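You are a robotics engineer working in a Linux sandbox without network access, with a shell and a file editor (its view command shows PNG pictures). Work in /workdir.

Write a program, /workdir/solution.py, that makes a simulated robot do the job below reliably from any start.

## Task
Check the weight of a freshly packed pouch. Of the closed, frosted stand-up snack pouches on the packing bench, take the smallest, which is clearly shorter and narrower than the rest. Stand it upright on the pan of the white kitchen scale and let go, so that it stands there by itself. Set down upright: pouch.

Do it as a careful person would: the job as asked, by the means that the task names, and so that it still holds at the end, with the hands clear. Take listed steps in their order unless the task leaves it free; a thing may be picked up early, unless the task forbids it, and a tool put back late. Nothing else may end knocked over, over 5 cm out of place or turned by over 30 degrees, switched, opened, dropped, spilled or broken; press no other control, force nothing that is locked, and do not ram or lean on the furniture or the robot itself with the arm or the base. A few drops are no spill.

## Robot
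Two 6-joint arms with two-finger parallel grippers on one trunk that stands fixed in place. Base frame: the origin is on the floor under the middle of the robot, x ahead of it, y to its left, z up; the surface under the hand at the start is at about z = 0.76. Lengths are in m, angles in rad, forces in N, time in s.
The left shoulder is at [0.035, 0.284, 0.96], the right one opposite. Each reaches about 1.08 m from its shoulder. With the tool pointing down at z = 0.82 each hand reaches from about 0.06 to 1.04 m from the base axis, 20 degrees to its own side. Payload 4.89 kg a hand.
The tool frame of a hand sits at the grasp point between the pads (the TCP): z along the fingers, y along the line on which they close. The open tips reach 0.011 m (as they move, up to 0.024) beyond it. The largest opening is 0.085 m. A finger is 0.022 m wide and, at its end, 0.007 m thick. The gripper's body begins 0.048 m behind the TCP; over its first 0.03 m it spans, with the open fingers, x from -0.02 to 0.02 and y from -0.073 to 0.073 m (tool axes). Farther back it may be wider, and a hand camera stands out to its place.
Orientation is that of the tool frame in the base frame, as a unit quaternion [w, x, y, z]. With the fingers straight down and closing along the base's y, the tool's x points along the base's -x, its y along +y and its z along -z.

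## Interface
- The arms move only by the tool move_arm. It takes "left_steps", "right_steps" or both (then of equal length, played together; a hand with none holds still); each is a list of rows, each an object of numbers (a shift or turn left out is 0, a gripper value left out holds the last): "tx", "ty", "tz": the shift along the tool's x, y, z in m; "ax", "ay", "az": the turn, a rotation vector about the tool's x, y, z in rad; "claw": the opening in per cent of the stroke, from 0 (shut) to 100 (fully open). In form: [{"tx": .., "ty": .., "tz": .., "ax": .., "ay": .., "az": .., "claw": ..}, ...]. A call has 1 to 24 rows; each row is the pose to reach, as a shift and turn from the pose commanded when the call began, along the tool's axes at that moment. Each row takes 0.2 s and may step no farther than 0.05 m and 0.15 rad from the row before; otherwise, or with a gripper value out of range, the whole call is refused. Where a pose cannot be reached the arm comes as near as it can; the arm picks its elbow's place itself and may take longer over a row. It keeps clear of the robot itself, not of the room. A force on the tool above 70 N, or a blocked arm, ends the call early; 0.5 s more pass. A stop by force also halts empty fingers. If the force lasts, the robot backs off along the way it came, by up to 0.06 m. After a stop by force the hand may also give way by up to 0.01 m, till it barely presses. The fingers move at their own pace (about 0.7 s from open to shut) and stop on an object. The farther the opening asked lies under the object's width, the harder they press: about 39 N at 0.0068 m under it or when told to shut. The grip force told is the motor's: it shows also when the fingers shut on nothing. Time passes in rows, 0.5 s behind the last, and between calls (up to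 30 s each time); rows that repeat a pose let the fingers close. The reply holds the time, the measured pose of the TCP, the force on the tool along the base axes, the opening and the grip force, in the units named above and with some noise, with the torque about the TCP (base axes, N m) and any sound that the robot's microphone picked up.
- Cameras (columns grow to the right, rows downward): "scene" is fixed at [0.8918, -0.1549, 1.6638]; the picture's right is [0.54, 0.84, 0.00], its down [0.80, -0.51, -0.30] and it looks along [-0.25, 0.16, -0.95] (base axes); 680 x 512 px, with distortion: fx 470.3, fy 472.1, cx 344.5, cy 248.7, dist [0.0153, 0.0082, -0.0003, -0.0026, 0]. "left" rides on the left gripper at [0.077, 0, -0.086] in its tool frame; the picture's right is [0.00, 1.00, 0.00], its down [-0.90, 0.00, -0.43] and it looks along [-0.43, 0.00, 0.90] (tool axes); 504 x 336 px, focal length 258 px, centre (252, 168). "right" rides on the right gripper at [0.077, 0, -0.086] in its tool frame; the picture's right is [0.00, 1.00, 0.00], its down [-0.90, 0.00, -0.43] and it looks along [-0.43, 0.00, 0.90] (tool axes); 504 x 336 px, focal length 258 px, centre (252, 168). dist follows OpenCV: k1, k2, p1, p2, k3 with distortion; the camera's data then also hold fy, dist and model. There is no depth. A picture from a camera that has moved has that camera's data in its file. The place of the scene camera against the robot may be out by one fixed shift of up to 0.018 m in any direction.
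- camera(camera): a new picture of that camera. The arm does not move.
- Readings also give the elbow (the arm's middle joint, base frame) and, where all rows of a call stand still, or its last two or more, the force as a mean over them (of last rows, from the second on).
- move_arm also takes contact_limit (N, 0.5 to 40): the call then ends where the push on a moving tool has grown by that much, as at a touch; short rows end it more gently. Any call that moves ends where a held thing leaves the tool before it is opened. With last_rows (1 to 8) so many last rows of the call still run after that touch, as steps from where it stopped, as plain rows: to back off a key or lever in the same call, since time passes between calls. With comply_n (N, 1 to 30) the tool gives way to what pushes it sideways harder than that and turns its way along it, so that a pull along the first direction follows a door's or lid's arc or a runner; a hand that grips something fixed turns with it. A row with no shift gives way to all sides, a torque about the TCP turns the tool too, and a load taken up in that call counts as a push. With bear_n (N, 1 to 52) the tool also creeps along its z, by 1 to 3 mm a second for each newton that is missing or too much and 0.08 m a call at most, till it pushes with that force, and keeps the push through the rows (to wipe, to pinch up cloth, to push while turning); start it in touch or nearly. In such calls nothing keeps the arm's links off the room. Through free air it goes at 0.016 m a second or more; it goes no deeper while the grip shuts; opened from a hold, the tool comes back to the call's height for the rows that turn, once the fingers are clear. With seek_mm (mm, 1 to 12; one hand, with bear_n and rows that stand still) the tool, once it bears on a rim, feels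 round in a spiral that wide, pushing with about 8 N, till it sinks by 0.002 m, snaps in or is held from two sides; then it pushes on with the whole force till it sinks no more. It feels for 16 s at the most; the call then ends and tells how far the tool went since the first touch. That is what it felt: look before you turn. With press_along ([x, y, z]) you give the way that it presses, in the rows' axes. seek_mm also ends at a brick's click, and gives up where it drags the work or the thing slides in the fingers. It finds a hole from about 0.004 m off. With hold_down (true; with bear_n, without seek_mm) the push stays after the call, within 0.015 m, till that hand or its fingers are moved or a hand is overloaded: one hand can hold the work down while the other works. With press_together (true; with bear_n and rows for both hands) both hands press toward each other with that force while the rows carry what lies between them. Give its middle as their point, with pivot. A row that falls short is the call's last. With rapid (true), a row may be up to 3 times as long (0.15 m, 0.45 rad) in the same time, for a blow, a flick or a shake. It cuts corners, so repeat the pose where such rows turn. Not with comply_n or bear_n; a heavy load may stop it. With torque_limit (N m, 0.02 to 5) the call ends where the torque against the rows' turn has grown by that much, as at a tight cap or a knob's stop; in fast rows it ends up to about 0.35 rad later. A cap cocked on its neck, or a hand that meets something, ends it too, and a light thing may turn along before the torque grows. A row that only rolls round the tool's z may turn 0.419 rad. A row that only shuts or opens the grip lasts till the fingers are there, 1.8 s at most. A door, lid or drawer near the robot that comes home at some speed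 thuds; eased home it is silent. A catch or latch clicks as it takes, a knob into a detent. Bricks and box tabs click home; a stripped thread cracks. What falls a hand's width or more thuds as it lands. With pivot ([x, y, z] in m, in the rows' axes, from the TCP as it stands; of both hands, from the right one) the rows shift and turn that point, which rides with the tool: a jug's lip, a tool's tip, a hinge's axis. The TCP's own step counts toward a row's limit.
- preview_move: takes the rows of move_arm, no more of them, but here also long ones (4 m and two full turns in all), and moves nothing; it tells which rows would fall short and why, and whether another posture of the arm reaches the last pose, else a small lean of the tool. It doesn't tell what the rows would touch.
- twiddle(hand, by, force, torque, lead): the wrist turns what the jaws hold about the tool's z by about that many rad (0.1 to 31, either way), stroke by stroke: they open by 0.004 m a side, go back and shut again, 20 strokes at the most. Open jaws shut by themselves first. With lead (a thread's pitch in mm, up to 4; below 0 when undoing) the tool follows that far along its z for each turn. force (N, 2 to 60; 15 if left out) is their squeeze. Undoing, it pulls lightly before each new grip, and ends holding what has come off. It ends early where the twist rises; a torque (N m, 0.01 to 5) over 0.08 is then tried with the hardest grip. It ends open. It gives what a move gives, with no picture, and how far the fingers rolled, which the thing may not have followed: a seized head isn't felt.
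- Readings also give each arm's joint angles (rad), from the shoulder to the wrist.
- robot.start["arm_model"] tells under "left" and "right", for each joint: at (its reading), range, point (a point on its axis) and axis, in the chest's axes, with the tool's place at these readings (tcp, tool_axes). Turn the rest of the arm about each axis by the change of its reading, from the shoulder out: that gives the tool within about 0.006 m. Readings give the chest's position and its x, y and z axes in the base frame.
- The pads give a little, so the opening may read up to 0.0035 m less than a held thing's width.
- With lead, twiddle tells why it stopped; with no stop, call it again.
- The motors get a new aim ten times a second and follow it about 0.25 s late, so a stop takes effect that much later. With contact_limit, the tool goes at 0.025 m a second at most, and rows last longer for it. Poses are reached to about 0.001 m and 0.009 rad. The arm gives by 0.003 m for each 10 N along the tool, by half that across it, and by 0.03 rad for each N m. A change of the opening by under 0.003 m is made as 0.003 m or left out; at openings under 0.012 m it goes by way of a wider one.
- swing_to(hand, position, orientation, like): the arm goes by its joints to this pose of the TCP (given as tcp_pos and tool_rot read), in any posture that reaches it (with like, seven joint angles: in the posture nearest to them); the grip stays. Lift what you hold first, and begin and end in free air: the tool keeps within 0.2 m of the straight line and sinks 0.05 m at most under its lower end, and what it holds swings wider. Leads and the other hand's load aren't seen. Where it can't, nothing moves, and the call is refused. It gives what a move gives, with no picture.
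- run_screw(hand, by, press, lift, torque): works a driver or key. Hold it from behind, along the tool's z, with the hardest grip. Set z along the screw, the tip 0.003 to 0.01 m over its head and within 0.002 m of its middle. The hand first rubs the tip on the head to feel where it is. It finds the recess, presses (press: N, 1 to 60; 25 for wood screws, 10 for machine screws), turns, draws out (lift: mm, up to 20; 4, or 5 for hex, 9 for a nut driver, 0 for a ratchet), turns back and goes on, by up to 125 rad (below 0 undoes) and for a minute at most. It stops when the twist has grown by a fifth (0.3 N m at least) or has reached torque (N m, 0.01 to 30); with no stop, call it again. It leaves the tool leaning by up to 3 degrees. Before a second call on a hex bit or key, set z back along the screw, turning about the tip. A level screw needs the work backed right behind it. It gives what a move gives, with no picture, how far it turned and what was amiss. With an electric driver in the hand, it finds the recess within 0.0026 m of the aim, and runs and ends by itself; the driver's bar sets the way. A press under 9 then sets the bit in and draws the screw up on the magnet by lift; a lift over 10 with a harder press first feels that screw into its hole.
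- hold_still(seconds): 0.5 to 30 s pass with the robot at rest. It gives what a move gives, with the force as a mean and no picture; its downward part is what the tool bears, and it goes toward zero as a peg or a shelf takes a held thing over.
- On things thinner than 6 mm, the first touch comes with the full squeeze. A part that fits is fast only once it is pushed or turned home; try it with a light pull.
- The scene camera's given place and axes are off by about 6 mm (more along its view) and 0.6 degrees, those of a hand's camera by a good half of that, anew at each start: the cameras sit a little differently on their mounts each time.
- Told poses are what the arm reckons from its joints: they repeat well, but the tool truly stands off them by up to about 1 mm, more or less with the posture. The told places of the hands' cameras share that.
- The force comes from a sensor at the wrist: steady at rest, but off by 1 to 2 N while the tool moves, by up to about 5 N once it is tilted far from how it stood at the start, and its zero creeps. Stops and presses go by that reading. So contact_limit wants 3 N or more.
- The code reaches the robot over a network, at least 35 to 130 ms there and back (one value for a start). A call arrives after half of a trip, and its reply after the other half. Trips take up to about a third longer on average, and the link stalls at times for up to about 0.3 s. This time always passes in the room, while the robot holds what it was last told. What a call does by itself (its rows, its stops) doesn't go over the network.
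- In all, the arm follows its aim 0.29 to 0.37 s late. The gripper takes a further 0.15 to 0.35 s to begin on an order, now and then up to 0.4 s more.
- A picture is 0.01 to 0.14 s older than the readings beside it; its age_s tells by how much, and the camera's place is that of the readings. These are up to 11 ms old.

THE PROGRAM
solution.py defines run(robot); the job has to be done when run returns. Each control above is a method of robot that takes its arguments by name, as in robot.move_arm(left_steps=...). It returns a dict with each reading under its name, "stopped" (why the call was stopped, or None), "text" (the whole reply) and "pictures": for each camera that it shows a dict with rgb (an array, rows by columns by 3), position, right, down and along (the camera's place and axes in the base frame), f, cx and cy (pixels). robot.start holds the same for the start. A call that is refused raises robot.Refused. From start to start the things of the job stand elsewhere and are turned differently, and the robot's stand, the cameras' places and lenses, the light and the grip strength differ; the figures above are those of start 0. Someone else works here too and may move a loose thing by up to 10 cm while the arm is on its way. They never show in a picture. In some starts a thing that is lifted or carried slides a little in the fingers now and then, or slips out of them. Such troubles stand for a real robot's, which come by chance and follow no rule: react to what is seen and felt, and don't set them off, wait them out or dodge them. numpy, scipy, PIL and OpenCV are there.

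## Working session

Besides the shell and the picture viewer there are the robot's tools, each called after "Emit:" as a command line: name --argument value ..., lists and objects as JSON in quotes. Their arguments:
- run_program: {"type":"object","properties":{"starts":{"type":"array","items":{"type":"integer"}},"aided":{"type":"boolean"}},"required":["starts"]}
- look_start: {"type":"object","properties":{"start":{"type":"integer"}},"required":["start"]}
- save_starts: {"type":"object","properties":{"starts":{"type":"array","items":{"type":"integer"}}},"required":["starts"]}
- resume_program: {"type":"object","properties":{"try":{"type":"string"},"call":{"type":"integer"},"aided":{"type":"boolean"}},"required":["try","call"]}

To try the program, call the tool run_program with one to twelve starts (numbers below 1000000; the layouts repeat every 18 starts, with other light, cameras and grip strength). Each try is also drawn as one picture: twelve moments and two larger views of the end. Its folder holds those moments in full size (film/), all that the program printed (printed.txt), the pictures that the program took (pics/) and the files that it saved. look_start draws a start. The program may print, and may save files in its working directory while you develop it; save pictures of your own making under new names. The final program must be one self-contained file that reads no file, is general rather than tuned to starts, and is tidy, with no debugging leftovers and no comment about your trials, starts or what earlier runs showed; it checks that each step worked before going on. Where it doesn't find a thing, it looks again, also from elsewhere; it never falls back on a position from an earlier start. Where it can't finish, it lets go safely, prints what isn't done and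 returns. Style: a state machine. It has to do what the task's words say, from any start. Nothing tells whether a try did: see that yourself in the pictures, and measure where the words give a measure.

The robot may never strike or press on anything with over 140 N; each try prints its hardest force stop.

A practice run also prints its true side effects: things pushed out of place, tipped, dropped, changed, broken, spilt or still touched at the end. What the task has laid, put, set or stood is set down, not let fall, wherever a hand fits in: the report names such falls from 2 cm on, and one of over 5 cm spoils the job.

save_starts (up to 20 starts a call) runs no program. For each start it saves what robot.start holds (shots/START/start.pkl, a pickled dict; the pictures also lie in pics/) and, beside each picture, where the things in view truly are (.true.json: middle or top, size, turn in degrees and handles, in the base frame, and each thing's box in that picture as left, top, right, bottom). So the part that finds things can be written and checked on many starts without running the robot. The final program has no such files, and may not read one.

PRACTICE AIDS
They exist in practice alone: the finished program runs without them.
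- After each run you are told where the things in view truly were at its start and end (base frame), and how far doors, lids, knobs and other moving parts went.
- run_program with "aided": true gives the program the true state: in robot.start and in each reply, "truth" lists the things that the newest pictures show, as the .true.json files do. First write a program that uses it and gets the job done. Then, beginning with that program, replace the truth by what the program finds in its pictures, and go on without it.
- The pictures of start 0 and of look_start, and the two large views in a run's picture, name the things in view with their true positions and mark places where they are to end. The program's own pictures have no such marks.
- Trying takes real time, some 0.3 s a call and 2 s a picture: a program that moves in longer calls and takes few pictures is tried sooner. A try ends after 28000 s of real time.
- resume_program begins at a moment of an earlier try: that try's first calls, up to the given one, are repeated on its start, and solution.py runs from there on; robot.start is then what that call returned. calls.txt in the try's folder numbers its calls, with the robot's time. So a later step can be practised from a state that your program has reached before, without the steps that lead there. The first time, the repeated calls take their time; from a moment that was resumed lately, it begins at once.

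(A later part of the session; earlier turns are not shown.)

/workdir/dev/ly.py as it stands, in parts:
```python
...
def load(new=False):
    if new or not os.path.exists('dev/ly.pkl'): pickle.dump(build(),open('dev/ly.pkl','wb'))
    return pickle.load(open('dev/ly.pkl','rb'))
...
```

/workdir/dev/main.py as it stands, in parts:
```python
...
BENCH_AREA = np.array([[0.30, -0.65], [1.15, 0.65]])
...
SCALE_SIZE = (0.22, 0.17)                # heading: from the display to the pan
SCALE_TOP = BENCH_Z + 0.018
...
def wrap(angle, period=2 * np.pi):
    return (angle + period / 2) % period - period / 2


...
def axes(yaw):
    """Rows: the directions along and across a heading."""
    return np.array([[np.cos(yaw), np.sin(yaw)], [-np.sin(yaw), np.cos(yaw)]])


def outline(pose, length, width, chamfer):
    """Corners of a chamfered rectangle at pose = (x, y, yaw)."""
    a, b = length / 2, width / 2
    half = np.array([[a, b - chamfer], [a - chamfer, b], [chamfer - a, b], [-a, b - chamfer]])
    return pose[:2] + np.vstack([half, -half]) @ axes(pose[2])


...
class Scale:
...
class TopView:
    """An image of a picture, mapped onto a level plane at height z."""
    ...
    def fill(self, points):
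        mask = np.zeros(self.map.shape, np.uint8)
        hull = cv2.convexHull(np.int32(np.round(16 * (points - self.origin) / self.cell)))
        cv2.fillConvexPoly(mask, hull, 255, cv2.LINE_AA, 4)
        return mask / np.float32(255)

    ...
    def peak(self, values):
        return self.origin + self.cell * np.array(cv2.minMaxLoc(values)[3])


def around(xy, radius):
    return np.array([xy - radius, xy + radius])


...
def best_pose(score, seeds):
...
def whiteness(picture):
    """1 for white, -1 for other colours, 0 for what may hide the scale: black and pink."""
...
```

Emit:
run_program --starts '[124,125,126,127,128,129,130,131,132,133,134,135]' --aided true

```text
start 124: the program ran to its end; ended at 40 s after 27 calls; force stops 0; side effects: none; picture: runs/024_start124/film.png
truly, at the start (base frame, m): small unlabelled pink wafer roll pouch middle [0.797, -0.03, 0.827], turned 89.0 degrees; kitchen scale pan top [0.614, 0.05, 0.778], turned -90.0 degrees; kitchen scale middle [0.596, 0.05, 0.769], turned -90.0 degrees; kitchen scale tare button middle [0.51, -0.005, 0.779], slid to -0.0 (shut 0.0, open 0.002); mains lead plug middle [0.737, 0.403, 0.767], turned -128.0 degrees; memo pad middle [0.779, -0.22, 0.764], turned -110.0 degrees; charging cable tip middle [0.864, 0.284, 0.763], turned -122.0 degrees
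truly, at the end (base frame, m): small unlabelled pink wafer roll pouch middle [0.617, 0.051, 0.845]; kitchen scale pan top [0.614, 0.05, 0.778], turned -90.0 degrees
truly, parts that move: kitchen scale tare button slides from 0 (shut) to 2 (open) mm: -0 at the start, -0 to -0 on the way, -0 at the end; tea carton flap turns from 0 (shut) to 88 (open) degrees: 52 at the start, 52 to 52 on the way, 52 at the end
TRACE [mode 1 d [80. 28.]] SEARCH ap L pi li ca lo re in co END [ 3.  1. 67.]

start 125: the program ran to its end; ended at 39 s after 28 calls; force stops 0; side effects: none; picture: runs/024_start125/film.png
truly, at the start (base frame, m): small unlabelled pink wafer roll pouch middle [0.777, 0.028, 0.827], turned -39.0 degrees; kitchen scale pan top [0.568, 0.15, 0.778], turned -90.0 degrees; memo pad middle [0.729, -0.12, 0.764], turned -110.0 degrees; clear wrapper middle [0.771, -0.09, 0.76], its own corners [[0.738, -0.051, 0.76], [0.73, -0.12, 0.76], [0.805, -0.128, 0.76], [0.812, -0.059, 0.76]], 100% lying open; mains lead plug middle [0.687, 0.503, 0.767], turned -128.0 degrees; tea carton flap middle [0.877, -0.238, 0.768], turned to 52.0 degrees (shut 0.0, open 88.0); kitchen scale middle [0.55, 0.15, 0.769], turned -90.0 degrees; charging cable tip middle [0.814, 0.384, 0.763], turned -122.0 degrees; kitchen scale tare button middle [0.464, 0.095, 0.779], slid to -0.0 (shut 0.0, open 0.002); charging cable middle [0.774, 0.566, 0.763]; foil tea packet middle [0.945, -0.233, 0.77], turned 94.0 degrees; tea carton middle [0.943, -0.234, 0.772], turned 94.0 degrees; jelly cup middle [0.955, -0.164, 0.772], turned -90.0 degrees
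truly, at the end (base frame, m): small unlabelled pink wafer roll pouch middle [0.614, 0.132, 0.845]; kitchen scale pan top [0.568, 0.15, 0.778], turned -90.0 degrees
truly, parts that move: tea carton flap turns from 0 (shut) to 88 (open) degrees: 52 at the start, 52 to 52 on the way, 52 at the end; kitchen scale tare button slides from 0 (shut) to 2 (open) mm: -0 at the start, -0 to -0 on the way, -0 at the end
TRACE [mode 2 d [61.  0.]] SEARCH ap L pi li ca lo re in co END [ 46. -18.  67.]

start 126: the program ran to its end; ended at 67 s after 47 calls; force stops 0; side effects: none; picture: runs/024_start126/film.png
truly, at the start (base frame, m): small unlabelled pink wafer roll pouch middle [0.908, -0.149, 0.828], turned -125.0 degrees; kitchen scale pan top [0.69, 0.1, 0.778], turned -90.0 degrees; memo pad middle [0.779, -0.17, 0.764], turned -110.0 degrees; clear wrapper middle [0.821, -0.14, 0.76], its own corners [[0.788, -0.101, 0.76], [0.78, -0.17, 0.76], [0.855, -0.178, 0.76], [0.862, -0.109, 0.76]], 100% lying open; kitchen scale middle [0.672, 0.1, 0.769], turned -90.0 degrees; mains lead plug middle [0.737, 0.453, 0.767], turned -128.0 degrees; kitchen scale tare button middle [0.586, 0.045, 0.779], slid to -0.0 (shut 0.0, open 0.002); tea carton flap middle [0.927, -0.288, 0.768], turned to 52.0 degrees (shut 0.0, open 88.0); charging cable tip middle [0.864, 0.334, 0.763], turned -122.0 degrees; tea carton middle [0.993, -0.284, 0.772], turned 94.0 degrees; foil tea packet middle [0.995, -0.283, 0.77], turned 94.0 degrees
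truly, at the end (base frame, m): small unlabelled pink wafer roll pouch middle [0.681, 0.088, 0.845]; kitchen scale pan top [0.69, 0.1, 0.778], turned -90.0 degrees
truly, parts that move: kitchen scale tare button slides from 0 (shut) to 2 (open) mm: -0 at the start, -0 to -0 on the way, -0 at the end; tea carton flap turns from 0 (shut) to 88 (open) degrees: 52 at the start, 52 to 52 on the way, 52 at the end
TRACE [mode 0 d [80. 30.]] SEARCH ap R0,25 SEARCH ap R0,5 pi li ca <SLIP z0.939> RECOVER ap R pi li ca lo re in co END [ -9. -12.  67.]

start 127: the program ran to its end; ended at 39 s after 27 calls; force stops 0; side effects: none; picture: runs/024_start127/film.png
truly, at the start (base frame, m): small unlabelled pink wafer roll pouch middle [0.732, -0.026, 0.827], turned 151.0 degrees; kitchen scale pan top [0.698, 0.185, 0.778], turned -90.0 degrees; mains lead plug middle [0.687, 0.453, 0.767], turned -128.0 degrees; kitchen scale tare button middle [0.594, 0.13, 0.779], slid to -0.0 (shut 0.0, open 0.002); kitchen scale middle [0.68, 0.185, 0.769], turned -90.0 degrees; memo pad middle [0.729, -0.17, 0.764], turned -110.0 degrees; clear wrapper middle [0.771, -0.14, 0.76], its own corners [[0.738, -0.101, 0.76], [0.73, -0.17, 0.76], [0.805, -0.178, 0.76], [0.812, -0.109, 0.76]], 100% lying open; charging cable tip middle [0.814, 0.334, 0.763], turned -122.0 degrees; charging cable middle [0.774, 0.516, 0.763]; mains lead middle [0.784, 0.556, 0.763]
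truly, at the end (base frame, m): small unlabelled pink wafer roll pouch middle [0.705, 0.182, 0.845]; kitchen scale pan top [0.698, 0.185, 0.778], turned -90.0 degrees
truly, parts that move: kitchen scale tare button slides from 0 (shut) to 2 (open) mm: -0 at the start, -0 to -0 on the way, -0 at the end
TRACE [mode 1 d [74. 62.]] SEARCH ap L pi li ca lo re in co END [ 7. -3. 67.]

start 128: the program ran to its end; ended at 38 s after 27 calls; force stops 0; side effects: none; picture: runs/024_start128/film.png
truly, at the start (base frame, m): small unlabelled pink wafer roll pouch middle [0.795, -0.104, 0.827], turned 9.0 degrees; kitchen scale pan top [0.692, 0.05, 0.778], turned -90.0 degrees; memo pad middle [0.779, -0.22, 0.764], turned -110.0 degrees; kitchen scale tare button middle [0.588, -0.005, 0.779], slid to -0.0 (shut 0.0, open 0.002); kitchen scale middle [0.674, 0.05, 0.769], turned -90.0 degrees; clear wrapper middle [0.821, -0.19, 0.76], its own corners [[0.788, -0.151, 0.76], [0.78, -0.22, 0.76], [0.855, -0.228, 0.76], [0.862, -0.159, 0.76]], 100% lying open; mains lead plug middle [0.737, 0.403, 0.767], turned -128.0 degrees; charging cable tip middle [0.864, 0.284, 0.763], turned -122.0 degrees
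truly, at the end (base frame, m): small unlabelled pink wafer roll pouch middle [0.697, 0.052, 0.845]; kitchen scale pan top [0.692, 0.05, 0.778], turned -90.0 degrees
truly, parts that move: kitchen scale tare button slides from 0 (shut) to 2 (open) mm: -0 at the start, -0 to -0 on the way, -0 at the end; tea carton flap turns from 0 (shut) to 88 (open) degrees: 52 at the start, 52 to 52 on the way, 52 at the end
TRACE [mode 0 d [-14.  71.]] SEARCH ap R R pi li ca lo re in co END [ 5.  2. 67.]

start 129: the program ran to its end; ended at 41 s after 27 calls; force stops 0; side effects: none; picture: runs/024_start129/film.png
truly, at the start (base frame, m): small unlabelled pink wafer roll pouch middle [0.769, -0.017, 0.827], turned 165.0 degrees; kitchen scale pan top [0.566, 0.05, 0.778], turned -90.0 degrees; kitchen scale tare button middle [0.462, -0.005, 0.779], slid to -0.0 (shut 0.0, open 0.002); mains lead plug middle [0.687, 0.403, 0.767], turned -128.0 degrees; memo pad middle [0.729, -0.22, 0.764], turned -110.0 degrees; kitchen scale middle [0.548, 0.05, 0.769], turned -90.0 degrees; clear wrapper middle [0.771, -0.19, 0.76], its own corners [[0.738, -0.151, 0.76], [0.73, -0.22, 0.76], [0.805, -0.228, 0.76], [0.812, -0.159, 0.76]], 100% lying open; charging cable tip middle [0.814, 0.284, 0.763], turned -122.0 degrees; charging cable middle [0.774, 0.466, 0.763]; mains lead middle [0.784, 0.506, 0.763]
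truly, at the end (base frame, m): small unlabelled pink wafer roll pouch middle [0.58, 0.057, 0.845]; kitchen scale pan top [0.566, 0.05, 0.778], turned -90.0 degrees
truly, parts that move: kitchen scale tare button slides from 0 (shut) to 2 (open) mm: -0 at the start, -0 to -0 on the way, -0 at the end
TRACE [mode 1 d [-83.  -7.]] SEARCH ap L pi li ca {11,4/17,-4} lo re in co END [14.  7. 67.]

start 130: the program ran to its end; ended at 71 s after 50 calls; force stops 0; side effects: none; picture: runs/024_start130/film.png
truly, at the start (base frame, m): small unlabelled pink wafer roll pouch middle [0.693, -0.062, 0.827], turned 129.0 degrees; kitchen scale pan top [0.698, 0.122, 0.778], turned -90.0 degrees; memo pad middle [0.729, -0.22, 0.764], turned -110.0 degrees; mains lead plug middle [0.687, 0.403, 0.767], turned -128.0 degrees; clear wrapper middle [0.771, -0.19, 0.76], its own corners [[0.738, -0.151, 0.76], [0.73, -0.22, 0.76], [0.805, -0.228, 0.76], [0.812, -0.159, 0.76]], 100% lying open; kitchen scale middle [0.68, 0.122, 0.769], turned -90.0 degrees; charging cable tip middle [0.814, 0.284, 0.763], turned -122.0 degrees; kitchen scale tare button middle [0.594, 0.067, 0.779], slid to -0.0 (shut 0.0, open 0.002); charging cable middle [0.774, 0.466, 0.763]; mains lead middle [0.784, 0.506, 0.763]; tea carton flap middle [0.877, -0.338, 0.768], turned to 52.0 degrees (shut 0.0, open 88.0)
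truly, at the end (base frame, m): small unlabelled pink wafer roll pouch middle [0.709, 0.119, 0.845]; kitchen scale pan top [0.698, 0.122, 0.778], turned -90.0 degrees
truly, parts that move: kitchen scale tare button slides from 0 (shut) to 2 (open) mm: -0 at the start, -0 to -0 on the way, -0 at the end; tea carton flap turns from 0 (shut) to 88 (open) degrees: 52 at the start, 52 to 52 on the way, 52 at the end
TRACE [mode 0 d [-13. -98.]] SEARCH ap L L L pi li {-35,28/14,1} lo re in ap L pi li ca lo re in co END [11. -3. 67.]

start 131: the program ran to its end; ended at 53 s after 31 calls; force stops 0; side effects: none; picture: runs/024_start131/film.png
truly, at the start (base frame, m): small unlabelled pink wafer roll pouch middle [0.921, -0.118, 0.828], turned -23.0 degrees; kitchen scale pan top [0.631, 0.1, 0.778], turned -90.0 degrees; kitchen scale middle [0.613, 0.1, 0.769], turned -90.0 degrees; kitchen scale tare button middle [0.527, 0.045, 0.779], slid to -0.0 (shut 0.0, open 0.002); memo pad middle [0.729, -0.17, 0.764], turned -110.0 degrees; clear wrapper middle [0.771, -0.14, 0.76], its own corners [[0.738, -0.101, 0.76], [0.73, -0.17, 0.76], [0.805, -0.178, 0.76], [0.812, -0.109, 0.76]], 100% lying open; charging cable tip middle [0.814, 0.334, 0.763], turned -122.0 degrees; mains lead plug middle [0.687, 0.453, 0.767], turned -128.0 degrees; tea carton flap middle [0.877, -0.288, 0.768], turned to 52.0 degrees (shut 0.0, open 88.0)
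truly, at the end (base frame, m): small unlabelled pink wafer roll pouch middle [0.646, 0.091, 0.845]; kitchen scale pan top [0.631, 0.1, 0.778], turned -90.0 degrees
truly, parts that move: kitchen scale tare button slides from 0 (shut) to 2 (open) mm: -0 at the start, -0 to -0 on the way, -0 at the end; tea carton flap turns from 0 (shut) to 88 (open) degrees: 52 at the start, 52 to 52 on the way, 52 at the end
TRACE [mode 0 d [55. 81.]] SEARCH ap L0,35 SURVEY ap R0,10 pi li ca {0,8/2,7} lo re in co END [15. -9. 67.]

start 132: the program ran to its end; ended at 39 s after 26 calls; force stops 0; side effects: none; picture: runs/024_start132/film.png
truly, at the start (base frame, m): small unlabelled pink wafer roll pouch middle [0.777, -0.033, 0.827], turned 76.0 degrees; kitchen scale pan top [0.698, 0.149, 0.778], turned -90.0 degrees; memo pad middle [0.729, -0.22, 0.764], turned -110.0 degrees; clear wrapper middle [0.771, -0.19, 0.76], its own corners [[0.738, -0.151, 0.76], [0.73, -0.22, 0.76], [0.805, -0.228, 0.76], [0.812, -0.159, 0.76]], 100% lying open; kitchen scale tare button middle [0.594, 0.094, 0.779], slid to -0.0 (shut 0.0, open 0.002); kitchen scale middle [0.68, 0.149, 0.769], turned -90.0 degrees; mains lead plug middle [0.687, 0.403, 0.767], turned -128.0 degrees
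truly, at the end (base frame, m): small unlabelled pink wafer roll pouch middle [0.709, 0.155, 0.845]; kitchen scale pan top [0.698, 0.149, 0.778], turned -90.0 degrees
truly, parts that move: kitchen scale tare button slides from 0 (shut) to 2 (open) mm: -0 at the start, -0 to -0 on the way, -0 at the end; tea carton flap turns from 0 (shut) to 88 (open) degrees: 52 at the start, 52 to 52 on the way, 52 at the end
TRACE [mode 2 d [-23.  59.]] SEARCH ap R pi li ca lo re in co END [11.  6. 67.]

start 133: the program ran to its end; ended at 48 s after 28 calls; force stops 0; side effects: none; picture: runs/024_start133/film.png
truly, at the start (base frame, m): small unlabelled pink wafer roll pouch middle [0.81, -0.289, 0.828], turned 6.0 degrees; kitchen scale pan top [0.698, 0.247, 0.778], turned -90.0 degrees; kitchen scale middle [0.68, 0.247, 0.769], turned -90.0 degrees; kitchen scale tare button middle [0.594, 0.192, 0.779], slid to -0.0 (shut 0.0, open 0.002); memo pad middle [0.729, -0.12, 0.764], turned -110.0 degrees; clear wrapper middle [0.771, -0.09, 0.76], its own corners [[0.738, -0.051, 0.76], [0.73, -0.12, 0.76], [0.805, -0.128, 0.76], [0.812, -0.059, 0.76]], 100% lying open; tea carton flap middle [0.877, -0.238, 0.768], turned to 52.0 degrees (shut 0.0, open 88.0); charging cable tip middle [0.814, 0.384, 0.763], turned -122.0 degrees; mains lead plug middle [0.687, 0.503, 0.767], turned -128.0 degrees; tea carton middle [0.943, -0.234, 0.772], turned 94.0 degrees; foil tea packet middle [0.945, -0.233, 0.77], turned 94.0 degrees; jelly cup middle [0.955, -0.164, 0.772], turned -90.0 degrees; charging cable middle [0.774, 0.566, 0.763]; mains lead middle [0.784, 0.606, 0.763]
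truly, at the end (base frame, m): small unlabelled pink wafer roll pouch middle [0.698, 0.245, 0.845]; kitchen scale pan top [0.698, 0.247, 0.778], turned -90.0 degrees
truly, parts that move: kitchen scale tare button slides from 0 (shut) to 2 (open) mm: -0 at the start, -0 to -0 on the way, -0 at the end; tea carton flap turns from 0 (shut) to 88 (open) degrees: 52 at the start, 52 to 52 on the way, 52 at the end
TRACE [mode 1 d [-64.  34.]] SEARCH ap R0,10 pi li ca lo re in co END [ 0. -2. 67.]

start 134: the program ran to its end; ended at 58 s after 41 calls; force stops 0; side effects: none; picture: runs/024_start134/film.png
truly, at the start (base frame, m): small unlabelled pink wafer roll pouch middle [0.761, 0.019, 0.827], turned -155.0 degrees; kitchen scale pan top [0.549, 0.1, 0.778], turned -90.0 degrees; mains lead plug middle [0.687, 0.453, 0.767], turned -128.0 degrees; charging cable middle [0.774, 0.516, 0.763]; charging cable tip middle [0.814, 0.334, 0.763], turned -122.0 degrees; mains lead middle [0.784, 0.556, 0.763]; mains lead connector middle [0.697, 0.671, 0.766], turned 90.0 degrees; memo pad middle [0.729, -0.17, 0.764], turned -110.0 degrees; clear wrapper middle [0.771, -0.14, 0.76], its own corners [[0.738, -0.101, 0.76], [0.73, -0.17, 0.76], [0.805, -0.178, 0.76], [0.812, -0.109, 0.76]], 100% lying open; kitchen scale middle [0.531, 0.1, 0.769], turned -90.0 degrees; tea carton flap middle [0.877, -0.288, 0.768], turned to 52.0 degrees (shut 0.0, open 88.0); charging cable plug middle [0.709, 0.745, 0.763], turned 113.0 degrees
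truly, at the end (base frame, m): small unlabelled pink wafer roll pouch middle [0.543, 0.094, 0.845]; kitchen scale pan top [0.549, 0.1, 0.778], turned -90.0 degrees
truly, parts that move: tea carton flap turns from 0 (shut) to 88 (open) degrees: 52 at the start, 52 to 52 on the way, 52 at the end; kitchen scale tare button slides from 0 (shut) to 2 (open) mm: -0 at the start, -0 to -0 on the way, -0 at the end
TRACE [mode 2 d [-71.  -6.]] SEARCH ap R pi li <SLIP z0.938> RECOVER ap R pi li ca {7,6/13,5} {3,6/7,5} lo re in co END [-6. -6. 67.]

start 135: the program ran to its end; ended at 41 s after 29 calls; force stops 0; side effects: none; picture: runs/024_start135/film.png
truly, at the start (base frame, m): small unlabelled pink wafer roll pouch middle [0.926, -0.084, 0.83], turned 120.0 degrees; kitchen scale pan top [0.805, 0.1, 0.778], turned -90.0 degrees; kitchen scale tare button middle [0.701, 0.045, 0.779], slid to -0.0 (shut 0.0, open 0.002); memo pad middle [0.779, -0.17, 0.764], turned -110.0 degrees; kitchen scale middle [0.787, 0.1, 0.769], turned -90.0 degrees; clear wrapper middle [0.821, -0.14, 0.76], its own corners [[0.788, -0.101, 0.76], [0.78, -0.17, 0.76], [0.855, -0.178, 0.76], [0.862, -0.109, 0.76]], 100% lying open
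truly, at the end (base frame, m): small unlabelled pink wafer roll pouch middle [0.804, 0.103, 0.845]; kitchen scale pan top [0.805, 0.1, 0.778], turned -90.0 degrees
truly, parts that move: kitchen scale tare button slides from 0 (shut) to 2 (open) mm: -0 at the start, -0 to -0 on the way, -0 at the end
TRACE [mode 1 d [ -3. -99.]] SEARCH ap L0,30 pi li ca lo re in co END [-1.  3. 67.]
```

```bash
cd /workdir && cat runs/024_start125/trace.txt | cut -c1-200 | grep -v "^  [0-9]* t=" ; cat dev/show.py; echo; grep -v "^  [0-9]* t=" runs/024_start131/trace.txt | cut -c1-200;  grep -v "^  [0-9]* t=" runs/024_start126/trace.txt | cut -c1-200 | head -20; grep -v "^  [0-9]* t=" runs/024_start130/trace.txt | cut -c1-200 | head -24
```

```text
STATE search
  scale: [0.554 0.138] yaw 0 scene err [-14. -12.]
  pouch: [0.765 0.015] yaw -39 floor 0.760 standing 0.77 err [ -1. -18.] true [0.777, 0.028, 0.827]
STATE approach
  plan left [-39.   0.   0.]
  scale: none left
  pouch: [0.772 0.031] yaw 141 floor 0.760 standing 0.82 err [6. 0.] true [0.777, 0.028, 0.827]
STATE pinch
  scale: none left
  pouch: [0.773 0.031] yaw 141 floor 0.760 standing 0.79 err [5. 0.] true [0.777, 0.028, 0.827]
  scale: none left
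  pouch: [0.772 0.032] yaw 141 floor 0.760 standing 0.79 err [6. 0.] true [0.777, 0.028, 0.827]
STATE lift
  slide [-0. -0.  0.] /2,-2
STATE carry
  slide [-4. -2.  0.] /-3,-2
  scale: none left
  scale: none right
  scale: none scene
STATE lower
STATE release
STATE inspect
  scale: none left
  pouch: [0.612 0.136] yaw 135 floor 0.778 standing 0.74 err [ 4. -1.] true [0.614, 0.132, 0.845]
STATE confirm
  scale: [0.553 0.138] yaw 0 scene err [-15. -12.]
  pouch: [0.601 0.12 ] yaw 135 floor 0.778 standing 0.63 err [ 0. 17.] true [0.614, 0.132, 0.845]
  scale: [0.565 0.165] yaw -1 left err [-3. 15.]
  pouch: [0.605 0.151] yaw 132 floor 0.778 standing 0.85 err [20. -6.] true [0.614, 0.132, 0.845]
Done: the small pouch stands on the scale's pan.
import pickle,cv2,numpy as np,sys
# show.py run:n,n,n run:n ...  (n = call number)
ims=[]
for a in sys.argv[1:]:
    r,ns=a.split(':'); L={e['n']:e for e in pickle.load(open(f'runs/{r}/log.pkl','rb'))}
    if ns=='?': print([(n,e['tag'],e['cam']) for n,e in L.items()]); continue
    for n in ns.split(','):
        im=cv2.resize(L[int(n)]['pic']['rgb'][...,::-1],(504,336)); cv2.putText(im,f'{r}:{n}',(4,14),0,0.5,(0,0,255),1); ims.append(im)
if ims:
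    while len(ims)%3: ims.append(ims[0]*0)
    cv2.imwrite('/tmp/m.png',np.vstack([np.hstack(ims[i:i+3]) for i in range(0,len(ims),3)]))

STATE search
  scale: [0.622 0.115] yaw 0 scene err [-9. 15.]
  pouch: [ 0.917 -0.105] yaw 158 floor 0.760 standing 0.66 err [  9. -11.] true [0.921, -0.118, 0.828]
STATE approach
  plan left [-41.   0.  35.]
  scale: none left
  pouch: [ 0.92 -0.14] yaw -0 floor 0.760 LYING 0.76 err [ -1. -22.] true [0.921, -0.118, 0.828]
STATE survey
  scale: none right
  pouch: [ 0.918 -0.121] yaw 158 floor 0.760 standing 0.89 err [2. 4.] true [0.921, -0.118, 0.828]
STATE approach
  plan right [-22.   0.  10.]
  scale: none right
  pouch: [ 0.916 -0.117] yaw -23 floor 0.760 standing 0.80 err [-5. -1.] true [0.921, -0.118, 0.828]
STATE pinch
  scale: none right
  pouch: [ 0.916 -0.117] yaw 157 floor 0.760 standing 0.78 err [5. 1.] true [0.921, -0.118, 0.828]
  scale: none right
  pouch: [ 0.917 -0.118] yaw -23 floor 0.760 standing 0.79 err [-3. -2.] true [0.921, -0.118, 0.828]
STATE lift
  slide [-1. -1.  0.] /0,1
STATE carry
  slide [-0.  0.  8.] /2,7
  scale: [0.629 0.101] yaw -0 right err [-2.  1.]
STATE lower
STATE release
STATE inspect
  scale: [0.629 0.102] yaw -0 right err [-2.  2.]
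  pouch: [0.643 0.095] yaw 133 floor 0.778 standing 0.87 err [ 5. -0.] true [0.646, 0.091, 0.845]
STATE confirm
  scale: [0.622 0.115] yaw 0 scene err [-9. 15.]
  pouch: [0.644 0.104] yaw 130 floor 0.778 standing 0.50 err [12. -7.] true [0.646, 0.091, 0.845]
Done: the small pouch stands on the scale's pan.
STATE search
  scale: [0.699 0.103] yaw -0 scene err [9. 3.]
  pouch: [ 0.92  -0.149] yaw 54 floor 0.760 standing 0.71 err [  7. -10.] true [0.908, -0.149, 0.828]
STATE approach
  plan right [43.  0. 25.]
  scale: none right
  pouch: none
  scale: none right
  pouch: none
STATE search
  scale: [0.7   0.103] yaw 0 scene err [10.  3.]
  pouch: [ 0.92  -0.149] yaw 54 floor 0.760 standing 0.71 err [  7. -10.] true [0.908, -0.149, 0.828]
STATE approach
  plan right [54.  0.  5.]
  scale: none right
  pouch: [ 0.91  -0.149] yaw 55 floor 0.760 standing 0.84 err [ 1. -2.] true [0.908, -0.149, 0.828]
STATE pinch
  scale: none right
  pouch: [ 0.911 -0.146] yaw 54 floor 0.760 standing 0.86 err [ 4. -1.] true [0.908, -0.149, 0.828]
  scale: none right
STATE search
  scale: [0.719 0.113] yaw 0 scene err [21. -9.]
  pouch: [ 0.714 -0.071] yaw 131 floor 0.760 standing 0.65 err [-21. -10.] true [0.693, -0.062, 0.827]
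STATE approach
  plan left [-66.   0.   0.]
  scale: none left
  pouch: none
  scale: none left
  pouch: [ 0.722 -0.092] yaw 129 floor 0.760 standing 0.37 err [-41.  -3.] true [0.693, -0.062, 0.827]
  plan left [-51.   0.   0.]
  scale: none left
  pouch: [ 0.698 -0.062] yaw 129 floor 0.760 standing 0.78 err [-3. -4.] true [0.693, -0.062, 0.827]
  plan left [-51.   0.   0.]
  scale: none left
  pouch: [ 0.697 -0.061] yaw -51 floor 0.760 standing 0.80 err [2. 4.] true [0.693, -0.062, 0.827]
STATE pinch
  scale: none left
  pouch: [ 0.697 -0.062] yaw 130 floor 0.760 standing 0.83 err [-2. -4.] true [0.693, -0.062, 0.827]
  scale: none left
  pouch: [ 0.697 -0.062] yaw 129 floor 0.760 standing 0.86 err [-3. -3.] true [0.693, -0.062, 0.827]
STATE lift
  slide [-35. -12.  28.] /14,1
STATE lower
STATE release
```

```bash
cd /workdir && python3 dev/show.py 024_start125:? 024_start130:? && python3 - <<'E'
import pickle
L=pickle.load(open('runs/024_start125/log.pkl','rb'))
print([(e['n'],e['tag'],e['cam']) for e in L])
E
grep -n "t=" runs/024_start125/trace.txt | cut -c1-160
```

```text
[(1, 'search', 'scene'), (4, 'approach', 'left'), (6, 'pinch', 'left'), (8, 'pinch', 'left'), (10, 'pinch', 'left'), (12, 'lift', 'left'), (14, 'carry', 'left'), (15, 'carry', 'right'), (16, 'carry', 'scene'), (25, 'inspect', 'left'), (27, 'confirm', 'scene'), (28, 'confirm', 'left')]
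[(1, 'search', 'scene'), (4, 'approach', 'left'), (6, 'approach', 'left'), (8, 'approach', 'left'), (10, 'approach', 'left'), (12, 'pinch', 'left'), (14, 'pinch', 'left'), (16, 'pinch', 'left'), (18, 'lift', 'left'), (27, 'inspect', 'left'), (29, 'approach', 'left'), (31, 'pinch', 'left'), (33, 'pinch', 'left'), (35, 'pinch', 'left'), (37, 'lift', 'left'), (39, 'carry', 'left'), (48, 'inspect', 'left'), (50, 'confirm', 'scene')]
[(1, 'search', 'scene'), (4, 'approach', 'left'), (6, 'pinch', 'left'), (8, 'pinch', 'left'), (10, 'pinch', 'left'), (12, 'lift', 'left'), (14, 'carry', 'left'), (15, 'carry', 'right'), (16, 'carry', 'scene'), (25, 'inspect', 'left'), (27, 'confirm', 'scene'), (28, 'confirm', 'left')]
6:  2 t=3.4 r [ 0.3396 -0.5585  1.0998] op 0.0851 g 0 F [-0.4, -1.1, -0.2] pouch [0.777, 0.028, 0.827] rel [731.  24.] below 273 
7:  3 t=7.0 l [0.7564 0.0229 0.9927] op 0.0851 g 0 F [-0.6, -0.2, 1.0] pouch [0.777, 0.028, 0.827] rel [13. 17.] below 166 
11:  5 t=8.7 l [0.7725 0.0325 0.9338] op 0.0851 g 0 F [-0.3, -0.6, 0.5] pouch [0.777, 0.028, 0.827] rel [ 6. -1.] below 107 
14:  7 t=11.2 l [0.773  0.0319 0.8938] op 0.0851 g 0 F [-0.5, -0.4, 0.5] pouch [0.777, 0.028, 0.827] rel [ 6. -0.] below 67 
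17:  9 t=15.0 l [0.7726 0.0311 0.8927] op 0.0013 g 36 F [-0.54, -0.53, 0.27] pouch [0.776, 0.028, 0.828] rel [ 5. -0.] below 65 
19:  11 t=17.2 l [0.7726 0.0309 0.9377] op 0.0013 g 36 F [-0.3, -0.4, -0.2] pouch [0.774, 0.029, 0.875] rel [ 2. -1.] below 63 
22:  13 t=20.9 l [0.6144 0.1375 0.9373] op 0.0007 g 36 F [0.0, -0.1, -0.5] pouch [0.61, 0.137, 0.875] rel [-3. -3.] below 62 
28:  17 t=23.4 l [0.6203 0.1321 0.9178] op 0.0013 g 37 F [0.17, -0.33, 0.29] pouch [0.618, 0.135, 0.856] rel [-4.  0.] below 62 
29:  18 t=25.2 l [0.6206 0.132  0.9141] op 0.0013 g 36 F [-0.36, -0.41, 0.29] pouch [0.619, 0.133, 0.852] rel [-2. -0.] below 62 
30:  19 t=26.7 l [0.6206 0.1322 0.9108] op 0.0013 g 38 F [-0.79, -0.35, -0.06] pouch [0.619, 0.131, 0.849] rel [-0. -2.] below 62 
31:  20 t=28.2 l [0.6203 0.1323 0.9078] op 0.0013 g 36 F [-0.61, -0.17, 0.61] pouch [0.619, 0.132, 0.847] rel [-1. -1.] below 61 
33:  21 t=29.7 l [0.6203 0.1323 0.9078] op 0.0140 g 0 F [-0.59, -0.07, 0.85] pouch [0.616, 0.13, 0.845] rel [-1. -5.] below 63 
34:  22 t=31.8 l [0.6203 0.1323 0.9078] op 0.0599 g 0 F [-0.57, -0.12, 0.91] pouch [0.614, 0.132, 0.845] rel [-4. -5.] below 63 
35:  23 t=33.1 l [0.6207 0.1318 0.9583] op 0.0599 g 0 F [-0.7, 0.0, -0.4] pouch [0.614, 0.132, 0.845] rel [-5. -5.] below 113 
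36:  24 t=34.4 l [0.6067 0.1461 1.0098] op 0.0851 g 0 F [-0.6, 0.3, 0.0] pouch [0.614, 0.132, 0.845] rel [15. -5.] below 165 
41:  26 t=38.0 l [0.3405 0.5599 1.1005] op 0.0851 g 0 F [0.4, -0.1, 1.5] pouch [0.614, 0.132, 0.845] rel [505. -53.] below 256 
```

```bash
cd /workdir && python3 dev/show.py 024_start125:1,14,15,16,25,27,28 024_start130:16,18
```

```text
(no output)
```

View /tmp/m.png

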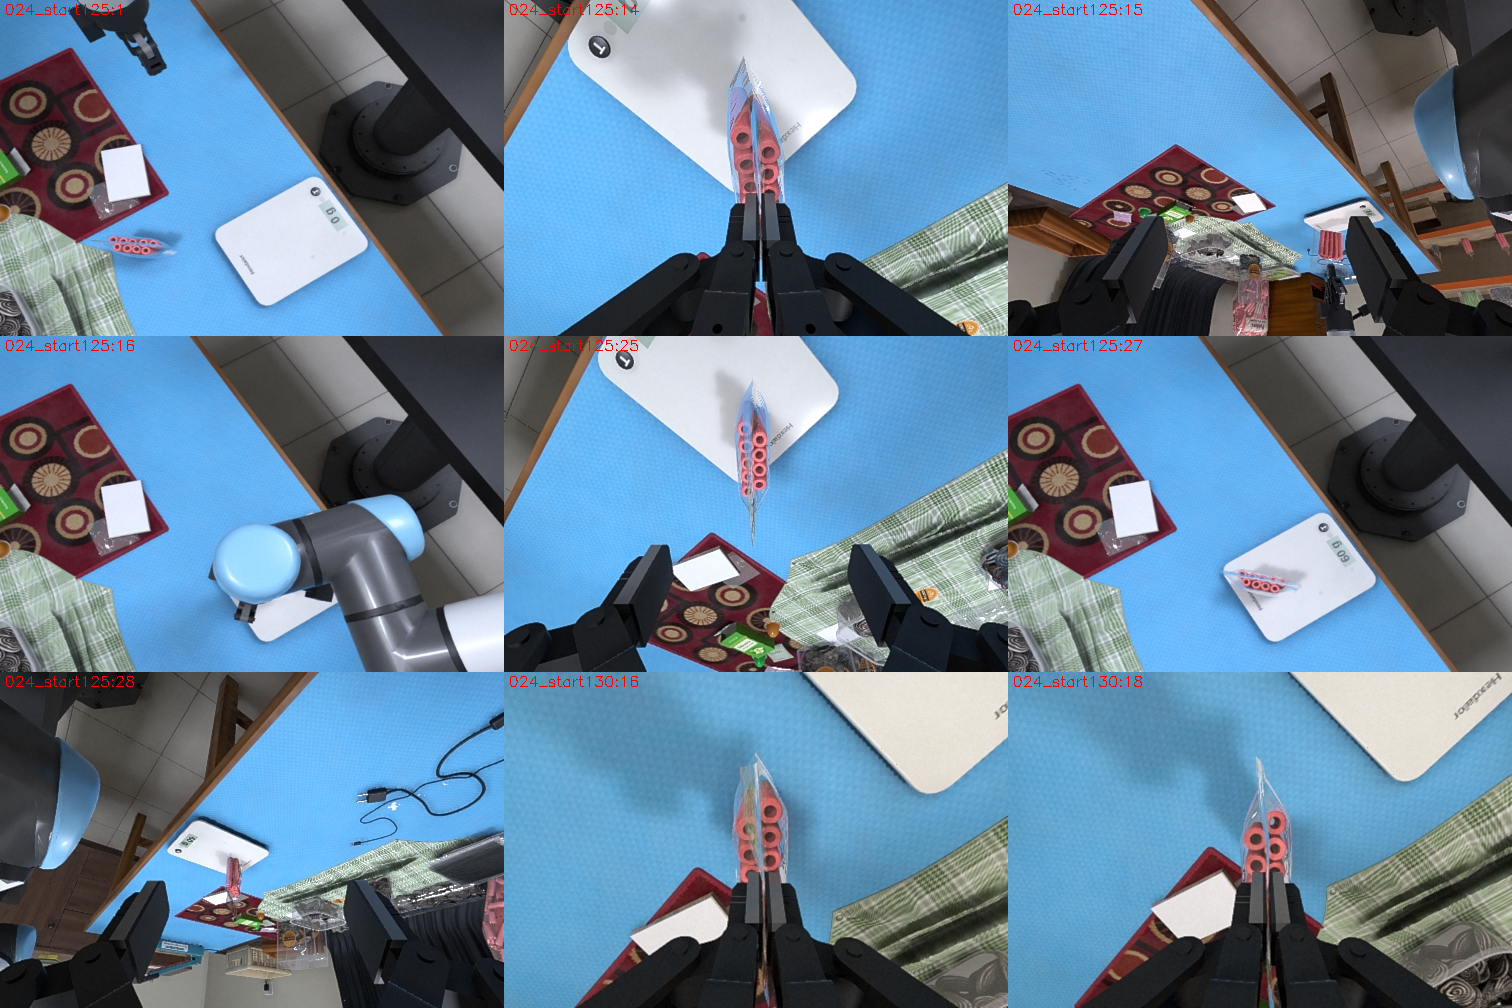

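```bash
cd /workdir && cat > dev/sc.py <<'E'
import sys,glob,pickle,numpy as np,cv2
sys.path.insert(0,'dev')
import main as M
from main import *
def raw(picture, known):
    white = whiteness(picture)
    def template(view, pose):
        rim = view.fill(outline(pose, SCALE_SIZE[0] + 0.05, SCALE_SIZE[1] + 0.05, 0.025))
        return 2 * view.fill(outline(pose, *SCALE_SIZE, 0.012)) - rim
    wide = TopView(picture, white, SCALE_TOP, around(known.xy, 0.3) if known else BENCH_AREA, 0.005)
    stamp = TopView(picture, white, SCALE_TOP, around(np.zeros(2), 0.175), 0.005)
    matches = {yaw: cv2.filter2D(wide.map, -1, template(stamp, np.array([0, 0, yaw])), borderType=cv2.BORDER_CONSTANT) for yaw in np.arange(12) * np.pi / 12}
    yaw = max(matches, key=lambda yaw: matches[yaw].max())
    seed = np.r_[wide.peak(matches[yaw]), yaw]
    view = TopView(picture, white, SCALE_TOP, around(seed[:2], 0.2), 0.002)
    def score(pose):
        shape = template(view, pose); return (view.map * shape).sum() / np.abs(shape).sum()
    pose, fit = best_pose(score, [seed])
    shape = template(view, pose)
    agreement = (view.map * shape).sum() / max(np.abs(view.map * shape).sum(), 1)
    sh=[fit-score(pose + np.r_[0.012 * sign * axis, 0]) for axis in axes(pose[2]) for sign in (-1, 1)]
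    return pose,fit,agreement,np.array(sh),view
if __name__=='__main__':
    L={e['n']:e for e in pickle.load(open('runs/024_start125/log.pkl','rb'))}
    ims=[]
    for n in (14,15,16,25):
        pose,fit,ag,sh,view=raw(L[n]['pic'],Scale(np.array([0.597,0.138]),0.))
        print(n,pose.round(3),round(fit,2),round(ag,2),sh.round(3)); ims.append(np.uint8(127+127*view.map))
    cv2.imwrite('/tmp/m.png',cv2.resize(np.hstack(ims),None,fx=1.8,fy=1.8))
E
python3 dev/sc.py
```

```text
14 [0.553 0.154 0.015] 0.57 0.85 [0.038 0.036 0.063 0.111]
15 [ 0.551  0.14  -0.008] 0.68 0.94 [0.12  0.099 0.021 0.075]
16 [0.38  0.358 2.367] 0.23 0.56 [0.023 0.009 0.012 0.011]
25 [0.55  0.155 0.006] 0.56 0.88 [0.069 0.02  0.053 0.125]
```

View /tmp/m.png

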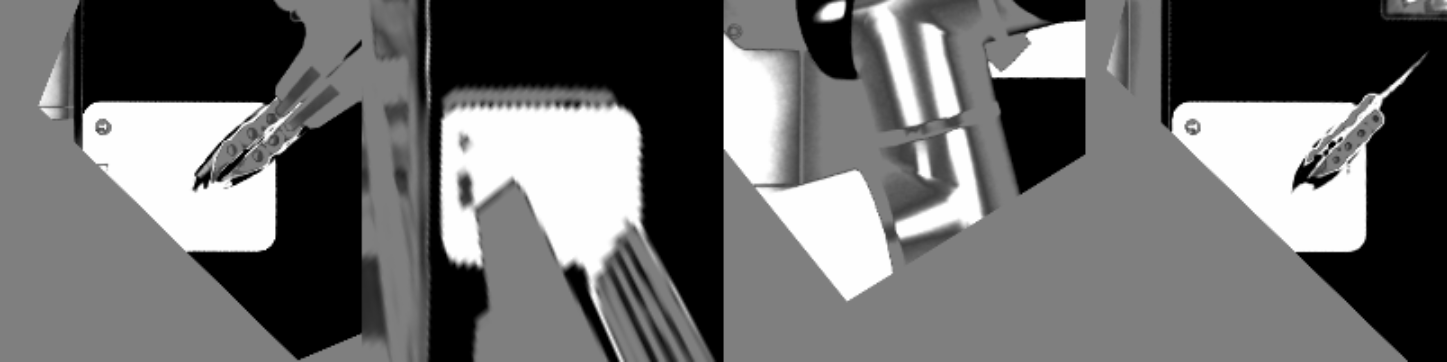

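```bash
cd /workdir && nproc && cat > dev/sc2.py <<'E'
import sys,glob,pickle,numpy as np,cv2
sys.path.insert(0,'dev')
from main import *
from multiprocessing import Pool
cv2.setNumThreads(1)
def raw(picture, known):
    white = whiteness(picture)
    def template(view, pose):
        rim = view.fill(outline(pose, SCALE_SIZE[0] + 0.05, SCALE_SIZE[1] + 0.05, 0.025))
        return 2 * view.fill(outline(pose, *SCALE_SIZE, 0.012)) - rim
    wide = TopView(picture, white, SCALE_TOP, around(known.xy, 0.3), 0.005)
    stamp = TopView(picture, white, SCALE_TOP, around(np.zeros(2), 0.175), 0.005)
    matches = {yaw: cv2.filter2D(wide.map, -1, template(stamp, np.array([0, 0, yaw])), borderType=cv2.BORDER_CONSTANT) for yaw in np.arange(12) * np.pi / 12}
    yaw = max(matches, key=lambda yaw: matches[yaw].max())
    seed = np.r_[wide.peak(matches[yaw]), yaw]
    view = TopView(picture, white, SCALE_TOP, around(seed[:2], 0.2), 0.002)
    def score(pose):
        shape = template(view, pose); return (view.map * shape).sum() / np.abs(shape).sum()
    pose, fit = best_pose(score, [seed])
    shape = template(view, pose)
    agreement = (view.map * shape).sum() / max(np.abs(view.map * shape).sum(), 1)
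    sh=[min(fit-score(pose + np.r_[d * sign * axis, 0]) for axis in axes(pose[2]) for sign in (-1, 1)) for d in (0.012,0.02,0.025,0.03)]
    return pose,fit,agreement,sh
def job(f):
    out=[]; rng=np.random.default_rng(len(f))
    for e in pickle.load(open(f,'rb')):
        if not isinstance(e,dict) or not e.get('pan') or e['tag']=='pinch' and e['n']%3: continue
        t=np.array(e['pan']['top'][:2])-[0.018,0]
        pose,fit,ag,sh=raw(e['pic'],Scale(t+rng.uniform(-.07,.07,2),0.))
        h='scene' if e['cam']=='scene' else ('near' if np.linalg.norm(np.array(e['pic']['position'])[:2]-t)<0.33 else 'far')
        out.append((f[5:-8],e['n'],e['tag'],h,np.linalg.norm(pose[:2]-t)*1e3,abs(wrap(pose[2],np.pi)),fit,ag,*sh))
    return out
if __name__=='__main__':
    F=[f for f in sorted(glob.glob('runs/*/log.pkl')) if int(f[5:8])>=10]
    with Pool(2) as p: R=sum(p.map(job,F),[])
    pickle.dump(R,open('/tmp/sc2.pkl','wb')); print(len(F),len(R))
E
time python3 dev/sc2.py
```

```text
2
73 1045
real	0m34.194s
user	1m1.790s
sys	0m3.355s
```

```bash
cd /workdir && cat > /tmp/a.py <<'E'
import pickle,numpy as np
R=pickle.load(open('/tmp/sc2.pkl','rb'))
A=np.array([r[4:] for r in R]); H=np.array([r[3] for r in R]); T=np.array([r[2] for r in R])
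err,dy,fit,ag=A[:,:4].T
def rep(name,ok):
    s=name
    for h,tags in (('near',('carry',)),('near',('inspect',)),('near',None),('far',None),('scene',None)):
        m=(H==h)&(np.isin(T,tags) if tags else True); k=m&ok
        s+=' | %s%s %d/%d max %.0f p95 %.0f'%(h,tags[0][:2] if tags else '',k.sum(),m.sum(),err[k].max() if k.any() else 0,np.percentile(err[k],95) if k.any() else 0)
    print(s)
rep('now          ',(fit>.45)&(ag>.75)&(A[:,4]>.035))
for f in (.45,.35,.25):
  for col,th in ((4,.015),(6,.03),(6,.05),(7,.05),(7,.07)):
    rep('f%.2f c%d %.3f'%(f,col,th),(fit>f)&(ag>.75)&(A[:,col]>th))
ok=(fit>.25)&(ag>.7)
print('bad ones'); 
for r in sorted([r for r,o in zip(R,ok) if o and r[4]>(28 if r[3]=='scene' else 20)],key=lambda r:-r[4])[:40]: print(r[:4],np.round(r[4:],3).tolist())
E
python3 /tmp/a.py
```

```text
now           | nearca 85/95 max 8 p95 6 | nearin 70/75 max 9 p95 7 | near 252/722 max 9 p95 7 | far 19/139 max 29 p95 28 | scene 183/184 max 33 p95 23
f0.45 c4 0.015 | nearca 93/95 max 8 p95 6 | nearin 72/75 max 9 p95 7 | near 304/722 max 13 p95 8 | far 33/139 max 29 p95 29 | scene 183/184 max 33 p95 23
f0.45 c6 0.030 | nearca 93/95 max 8 p95 6 | nearin 72/75 max 9 p95 7 | near 305/722 max 13 p95 8 | far 35/139 max 29 p95 29 | scene 183/184 max 33 p95 23
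f0.45 c6 0.050 | nearca 93/95 max 8 p95 6 | nearin 72/75 max 9 p95 7 | near 300/722 max 13 p95 8 | far 28/139 max 29 p95 29 | scene 183/184 max 33 p95 23
f0.45 c7 0.050 | nearca 93/95 max 8 p95 6 | nearin 72/75 max 9 p95 7 | near 304/722 max 13 p95 8 | far 34/139 max 29 p95 29 | scene 183/184 max 33 p95 23
f0.45 c7 0.070 | nearca 93/95 max 8 p95 6 | nearin 72/75 max 9 p95 7 | near 279/722 max 11 p95 8 | far 27/139 max 29 p95 29 | scene 183/184 max 33 p95 23
f0.35 c4 0.015 | nearca 94/95 max 8 p95 6 | nearin 73/75 max 13 p95 7 | near 356/722 max 38 p95 9 | far 34/139 max 29 p95 29 | scene 183/184 max 33 p95 23
f0.35 c6 0.030 | nearca 94/95 max 8 p95 6 | nearin 73/75 max 13 p95 7 | near 362/722 max 38 p95 9 | far 37/139 max 29 p95 28 | scene 183/184 max 33 p95 23
f0.35 c6 0.050 | nearca 94/95 max 8 p95 6 | nearin 73/75 max 13 p95 7 | near 338/722 max 29 p95 8 | far 29/139 max 29 p95 29 | scene 183/184 max 33 p95 23
f0.35 c7 0.050 | nearca 94/95 max 8 p95 6 | nearin 73/75 max 13 p95 7 | near 352/722 max 38 p95 8 | far 36/139 max 29 p95 28 | scene 183/184 max 33 p95 23
f0.35 c7 0.070 | nearca 93/95 max 8 p95 6 | nearin 72/75 max 9 p95 7 | near 280/722 max 11 p95 8 | far 27/139 max 29 p95 29 | scene 183/184 max 33 p95 23
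f0.25 c4 0.015 | nearca 95/95 max 8 p95 6 | nearin 73/75 max 13 p95 7 | near 413/722 max 49 p95 30 | far 34/139 max 29 p95 29 | scene 183/184 max 33 p95 23
f0.25 c6 0.030 | nearca 95/95 max 8 p95 6 | nearin 73/75 max 13 p95 7 | near 423/722 max 49 p95 31 | far 38/139 max 29 p95 28 | scene 183/184 max 33 p95 23
f0.25 c6 0.050 | nearca 95/95 max 8 p95 6 | nearin 73/75 max 13 p95 7 | near 345/722 max 29 p95 8 | far 30/139 max 29 p95 29 | scene 183/184 max 33 p95 23
f0.25 c7 0.050 | nearca 95/95 max 8 p95 6 | nearin 73/75 max 13 p95 7 | near 382/722 max 38 p95 29 | far 37/139 max 29 p95 28 | scene 183/184 max 33 p95 23
f0.25 c7 0.070 | nearca 93/95 max 8 p95 6 | nearin 72/75 max 9 p95 7 | near 281/722 max 11 p95 8 | far 28/139 max 29 p95 29 | scene 183/184 max 33 p95 23
bad ones
('016_start4', 68, 'approach', 'near') [427.343, 0.121, 0.357, 0.776, 0.003, 0.003, -0.001, -0.009]
('023_start115', 6, 'pinch', 'far') [378.98, 1.081, 0.308, 0.714, 0.016, 0.029, 0.038, 0.044]
('013_start3', 7, '?', 'near') [93.286, 0.101, 0.266, 0.717, 0.009, 0.024, 0.033, 0.036]
('020_start108', 99, 'pinch', 'far') [60.886, 0.0, 0.282, 0.937, 0.003, 0.006, 0.008, 0.009]
('015_start12', 126, 'approach', 'near') [49.488, 1.501, 0.259, 0.949, 0.017, 0.027, 0.033, 0.039]
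('015_start12', 157, 'approach', 'near') [47.508, 1.527, 0.275, 0.945, 0.016, 0.025, 0.03, 0.035]
('016_start12', 46, 'approach', 'near') [45.102, 1.555, 0.306, 0.919, 0.015, 0.024, 0.028, 0.034]
('016_start4', 147, 'approach', 'near') [38.231, 1.571, 0.345, 0.998, 0.02, 0.035, 0.048, 0.055]
('024_start124', 12, 'lift', 'near') [38.121, 1.57, 0.39, 0.992, 0.016, 0.034, 0.049, 0.065]
('024_start124', 6, 'pinch', 'near') [37.807, 1.555, 0.375, 0.986, 0.015, 0.032, 0.044, 0.06]
('015_start12', 159, 'approach', 'near') [36.206, 1.557, 0.282, 0.954, 0.009, 0.015, 0.019, 0.021]
('015_start12', 128, 'approach', 'near') [35.885, 1.557, 0.281, 0.963, 0.008, 0.014, 0.017, 0.019]
('018_start101', 12, 'lift', 'near') [33.757, 1.554, 0.302, 0.989, 0.02, 0.034, 0.047, 0.058]
('012_start2', 123, 'pinch', 'near') [33.608, 1.56, 0.35, 0.984, 0.014, 0.024, 0.031, 0.036]
('012_start2', 96, 'pinch', 'near') [33.439, 1.552, 0.278, 0.979, 0.013, 0.023, 0.029, 0.035]
('024_start134', 26, 'lift', 'near') [33.344, 1.546, 0.251, 0.958, 0.011, 0.017, 0.021, 0.023]
('012_start2', 138, 'pinch', 'near') [33.299, 1.56, 0.316, 0.982, 0.013, 0.023, 0.03, 0.035]
('011_start2', 27, 'pinch', 'near') [33.292, 1.562, 0.332, 0.984, 0.017, 0.029, 0.038, 0.047]
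('018_start101', 6, 'pinch', 'near') [33.212, 1.556, 0.312, 0.995, 0.019, 0.034, 0.045, 0.056]
('012_start2', 54, 'pinch', 'near') [33.035, 1.566, 0.31, 0.988, 0.016, 0.026, 0.033, 0.041]
('011_start2', 42, 'pinch', 'near') [32.95, 1.566, 0.319, 0.985, 0.019, 0.034, 0.046, 0.058]
('012_start2', 18, 'pinch', 'near') [32.893, 1.554, 0.42, 0.979, 0.018, 0.03, 0.042, 0.053]
('012_start2', 150, 'pinch', 'near') [32.887, 1.565, 0.309, 0.986, 0.014, 0.023, 0.03, 0.035]
('012_start2', 57, 'pinch', 'near') [32.809, 1.561, 0.393, 0.979, 0.016, 0.028, 0.036, 0.042]
('012_start2', 42, 'pinch', 'near') [32.667, 1.565, 0.361, 0.989, 0.018, 0.03, 0.038, 0.048]
('012_start2', 216, 'pinch', 'near') [32.584, 1.566, 0.297, 0.985, 0.014, 0.024, 0.031, 0.036]
('010_start7', 1, 'search', 'scene') [32.527, 0.0, 0.927, 0.958, 0.123, 0.193, 0.225, 0.236]
('012_start2', 120, 'pinch', 'near') [32.491, 1.561, 0.274, 0.983, 0.014, 0.023, 0.029, 0.035]
('012_start2', 108, 'pinch', 'near') [32.487, 1.563, 0.278, 0.983, 0.015, 0.025, 0.031, 0.036]
('010_start7', 26, 'confirm', 'scene') [32.434, 0.001, 0.865, 0.945, 0.121, 0.192, 0.227, 0.241]
('012_start2', 204, 'pinch', 'near') [32.421, 1.564, 0.32, 0.983, 0.015, 0.025, 0.032, 0.038]
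('011_start2', 66, 'pinch', 'near') [32.401, 1.567, 0.338, 0.987, 0.016, 0.028, 0.036, 0.042]
('020_start109', 4, 'approach', 'near') [32.358, 1.566, 0.306, 0.99, 0.017, 0.03, 0.039, 0.048]
('018_start3', 50, 'confirm', 'scene') [32.346, 0.012, 0.909, 0.987, 0.117, 0.197, 0.241, 0.265]
('010_start3', 1, 'search', 'scene') [32.316, 0.007, 0.95, 0.993, 0.122, 0.198, 0.24, 0.263]
('012_start3', 1, 'search', 'scene') [32.316, 0.007, 0.95, 0.993, 0.122, 0.198, 0.24, 0.263]
('018_start3', 1, 'search', 'scene') [32.316, 0.007, 0.95, 0.993, 0.122, 0.198, 0.24, 0.263]
('012_start2', 30, 'pinch', 'near') [32.237, 1.561, 0.359, 0.987, 0.018, 0.03, 0.041, 0.051]
('010_start3', 28, 'confirm', 'scene') [32.025, 0.012, 0.905, 0.986, 0.113, 0.194, 0.24, 0.264]
('012_start2', 189, 'pinch', 'near') [32.017, 1.559, 0.318, 0.987, 0.015, 0.027, 0.034, 0.04]
```

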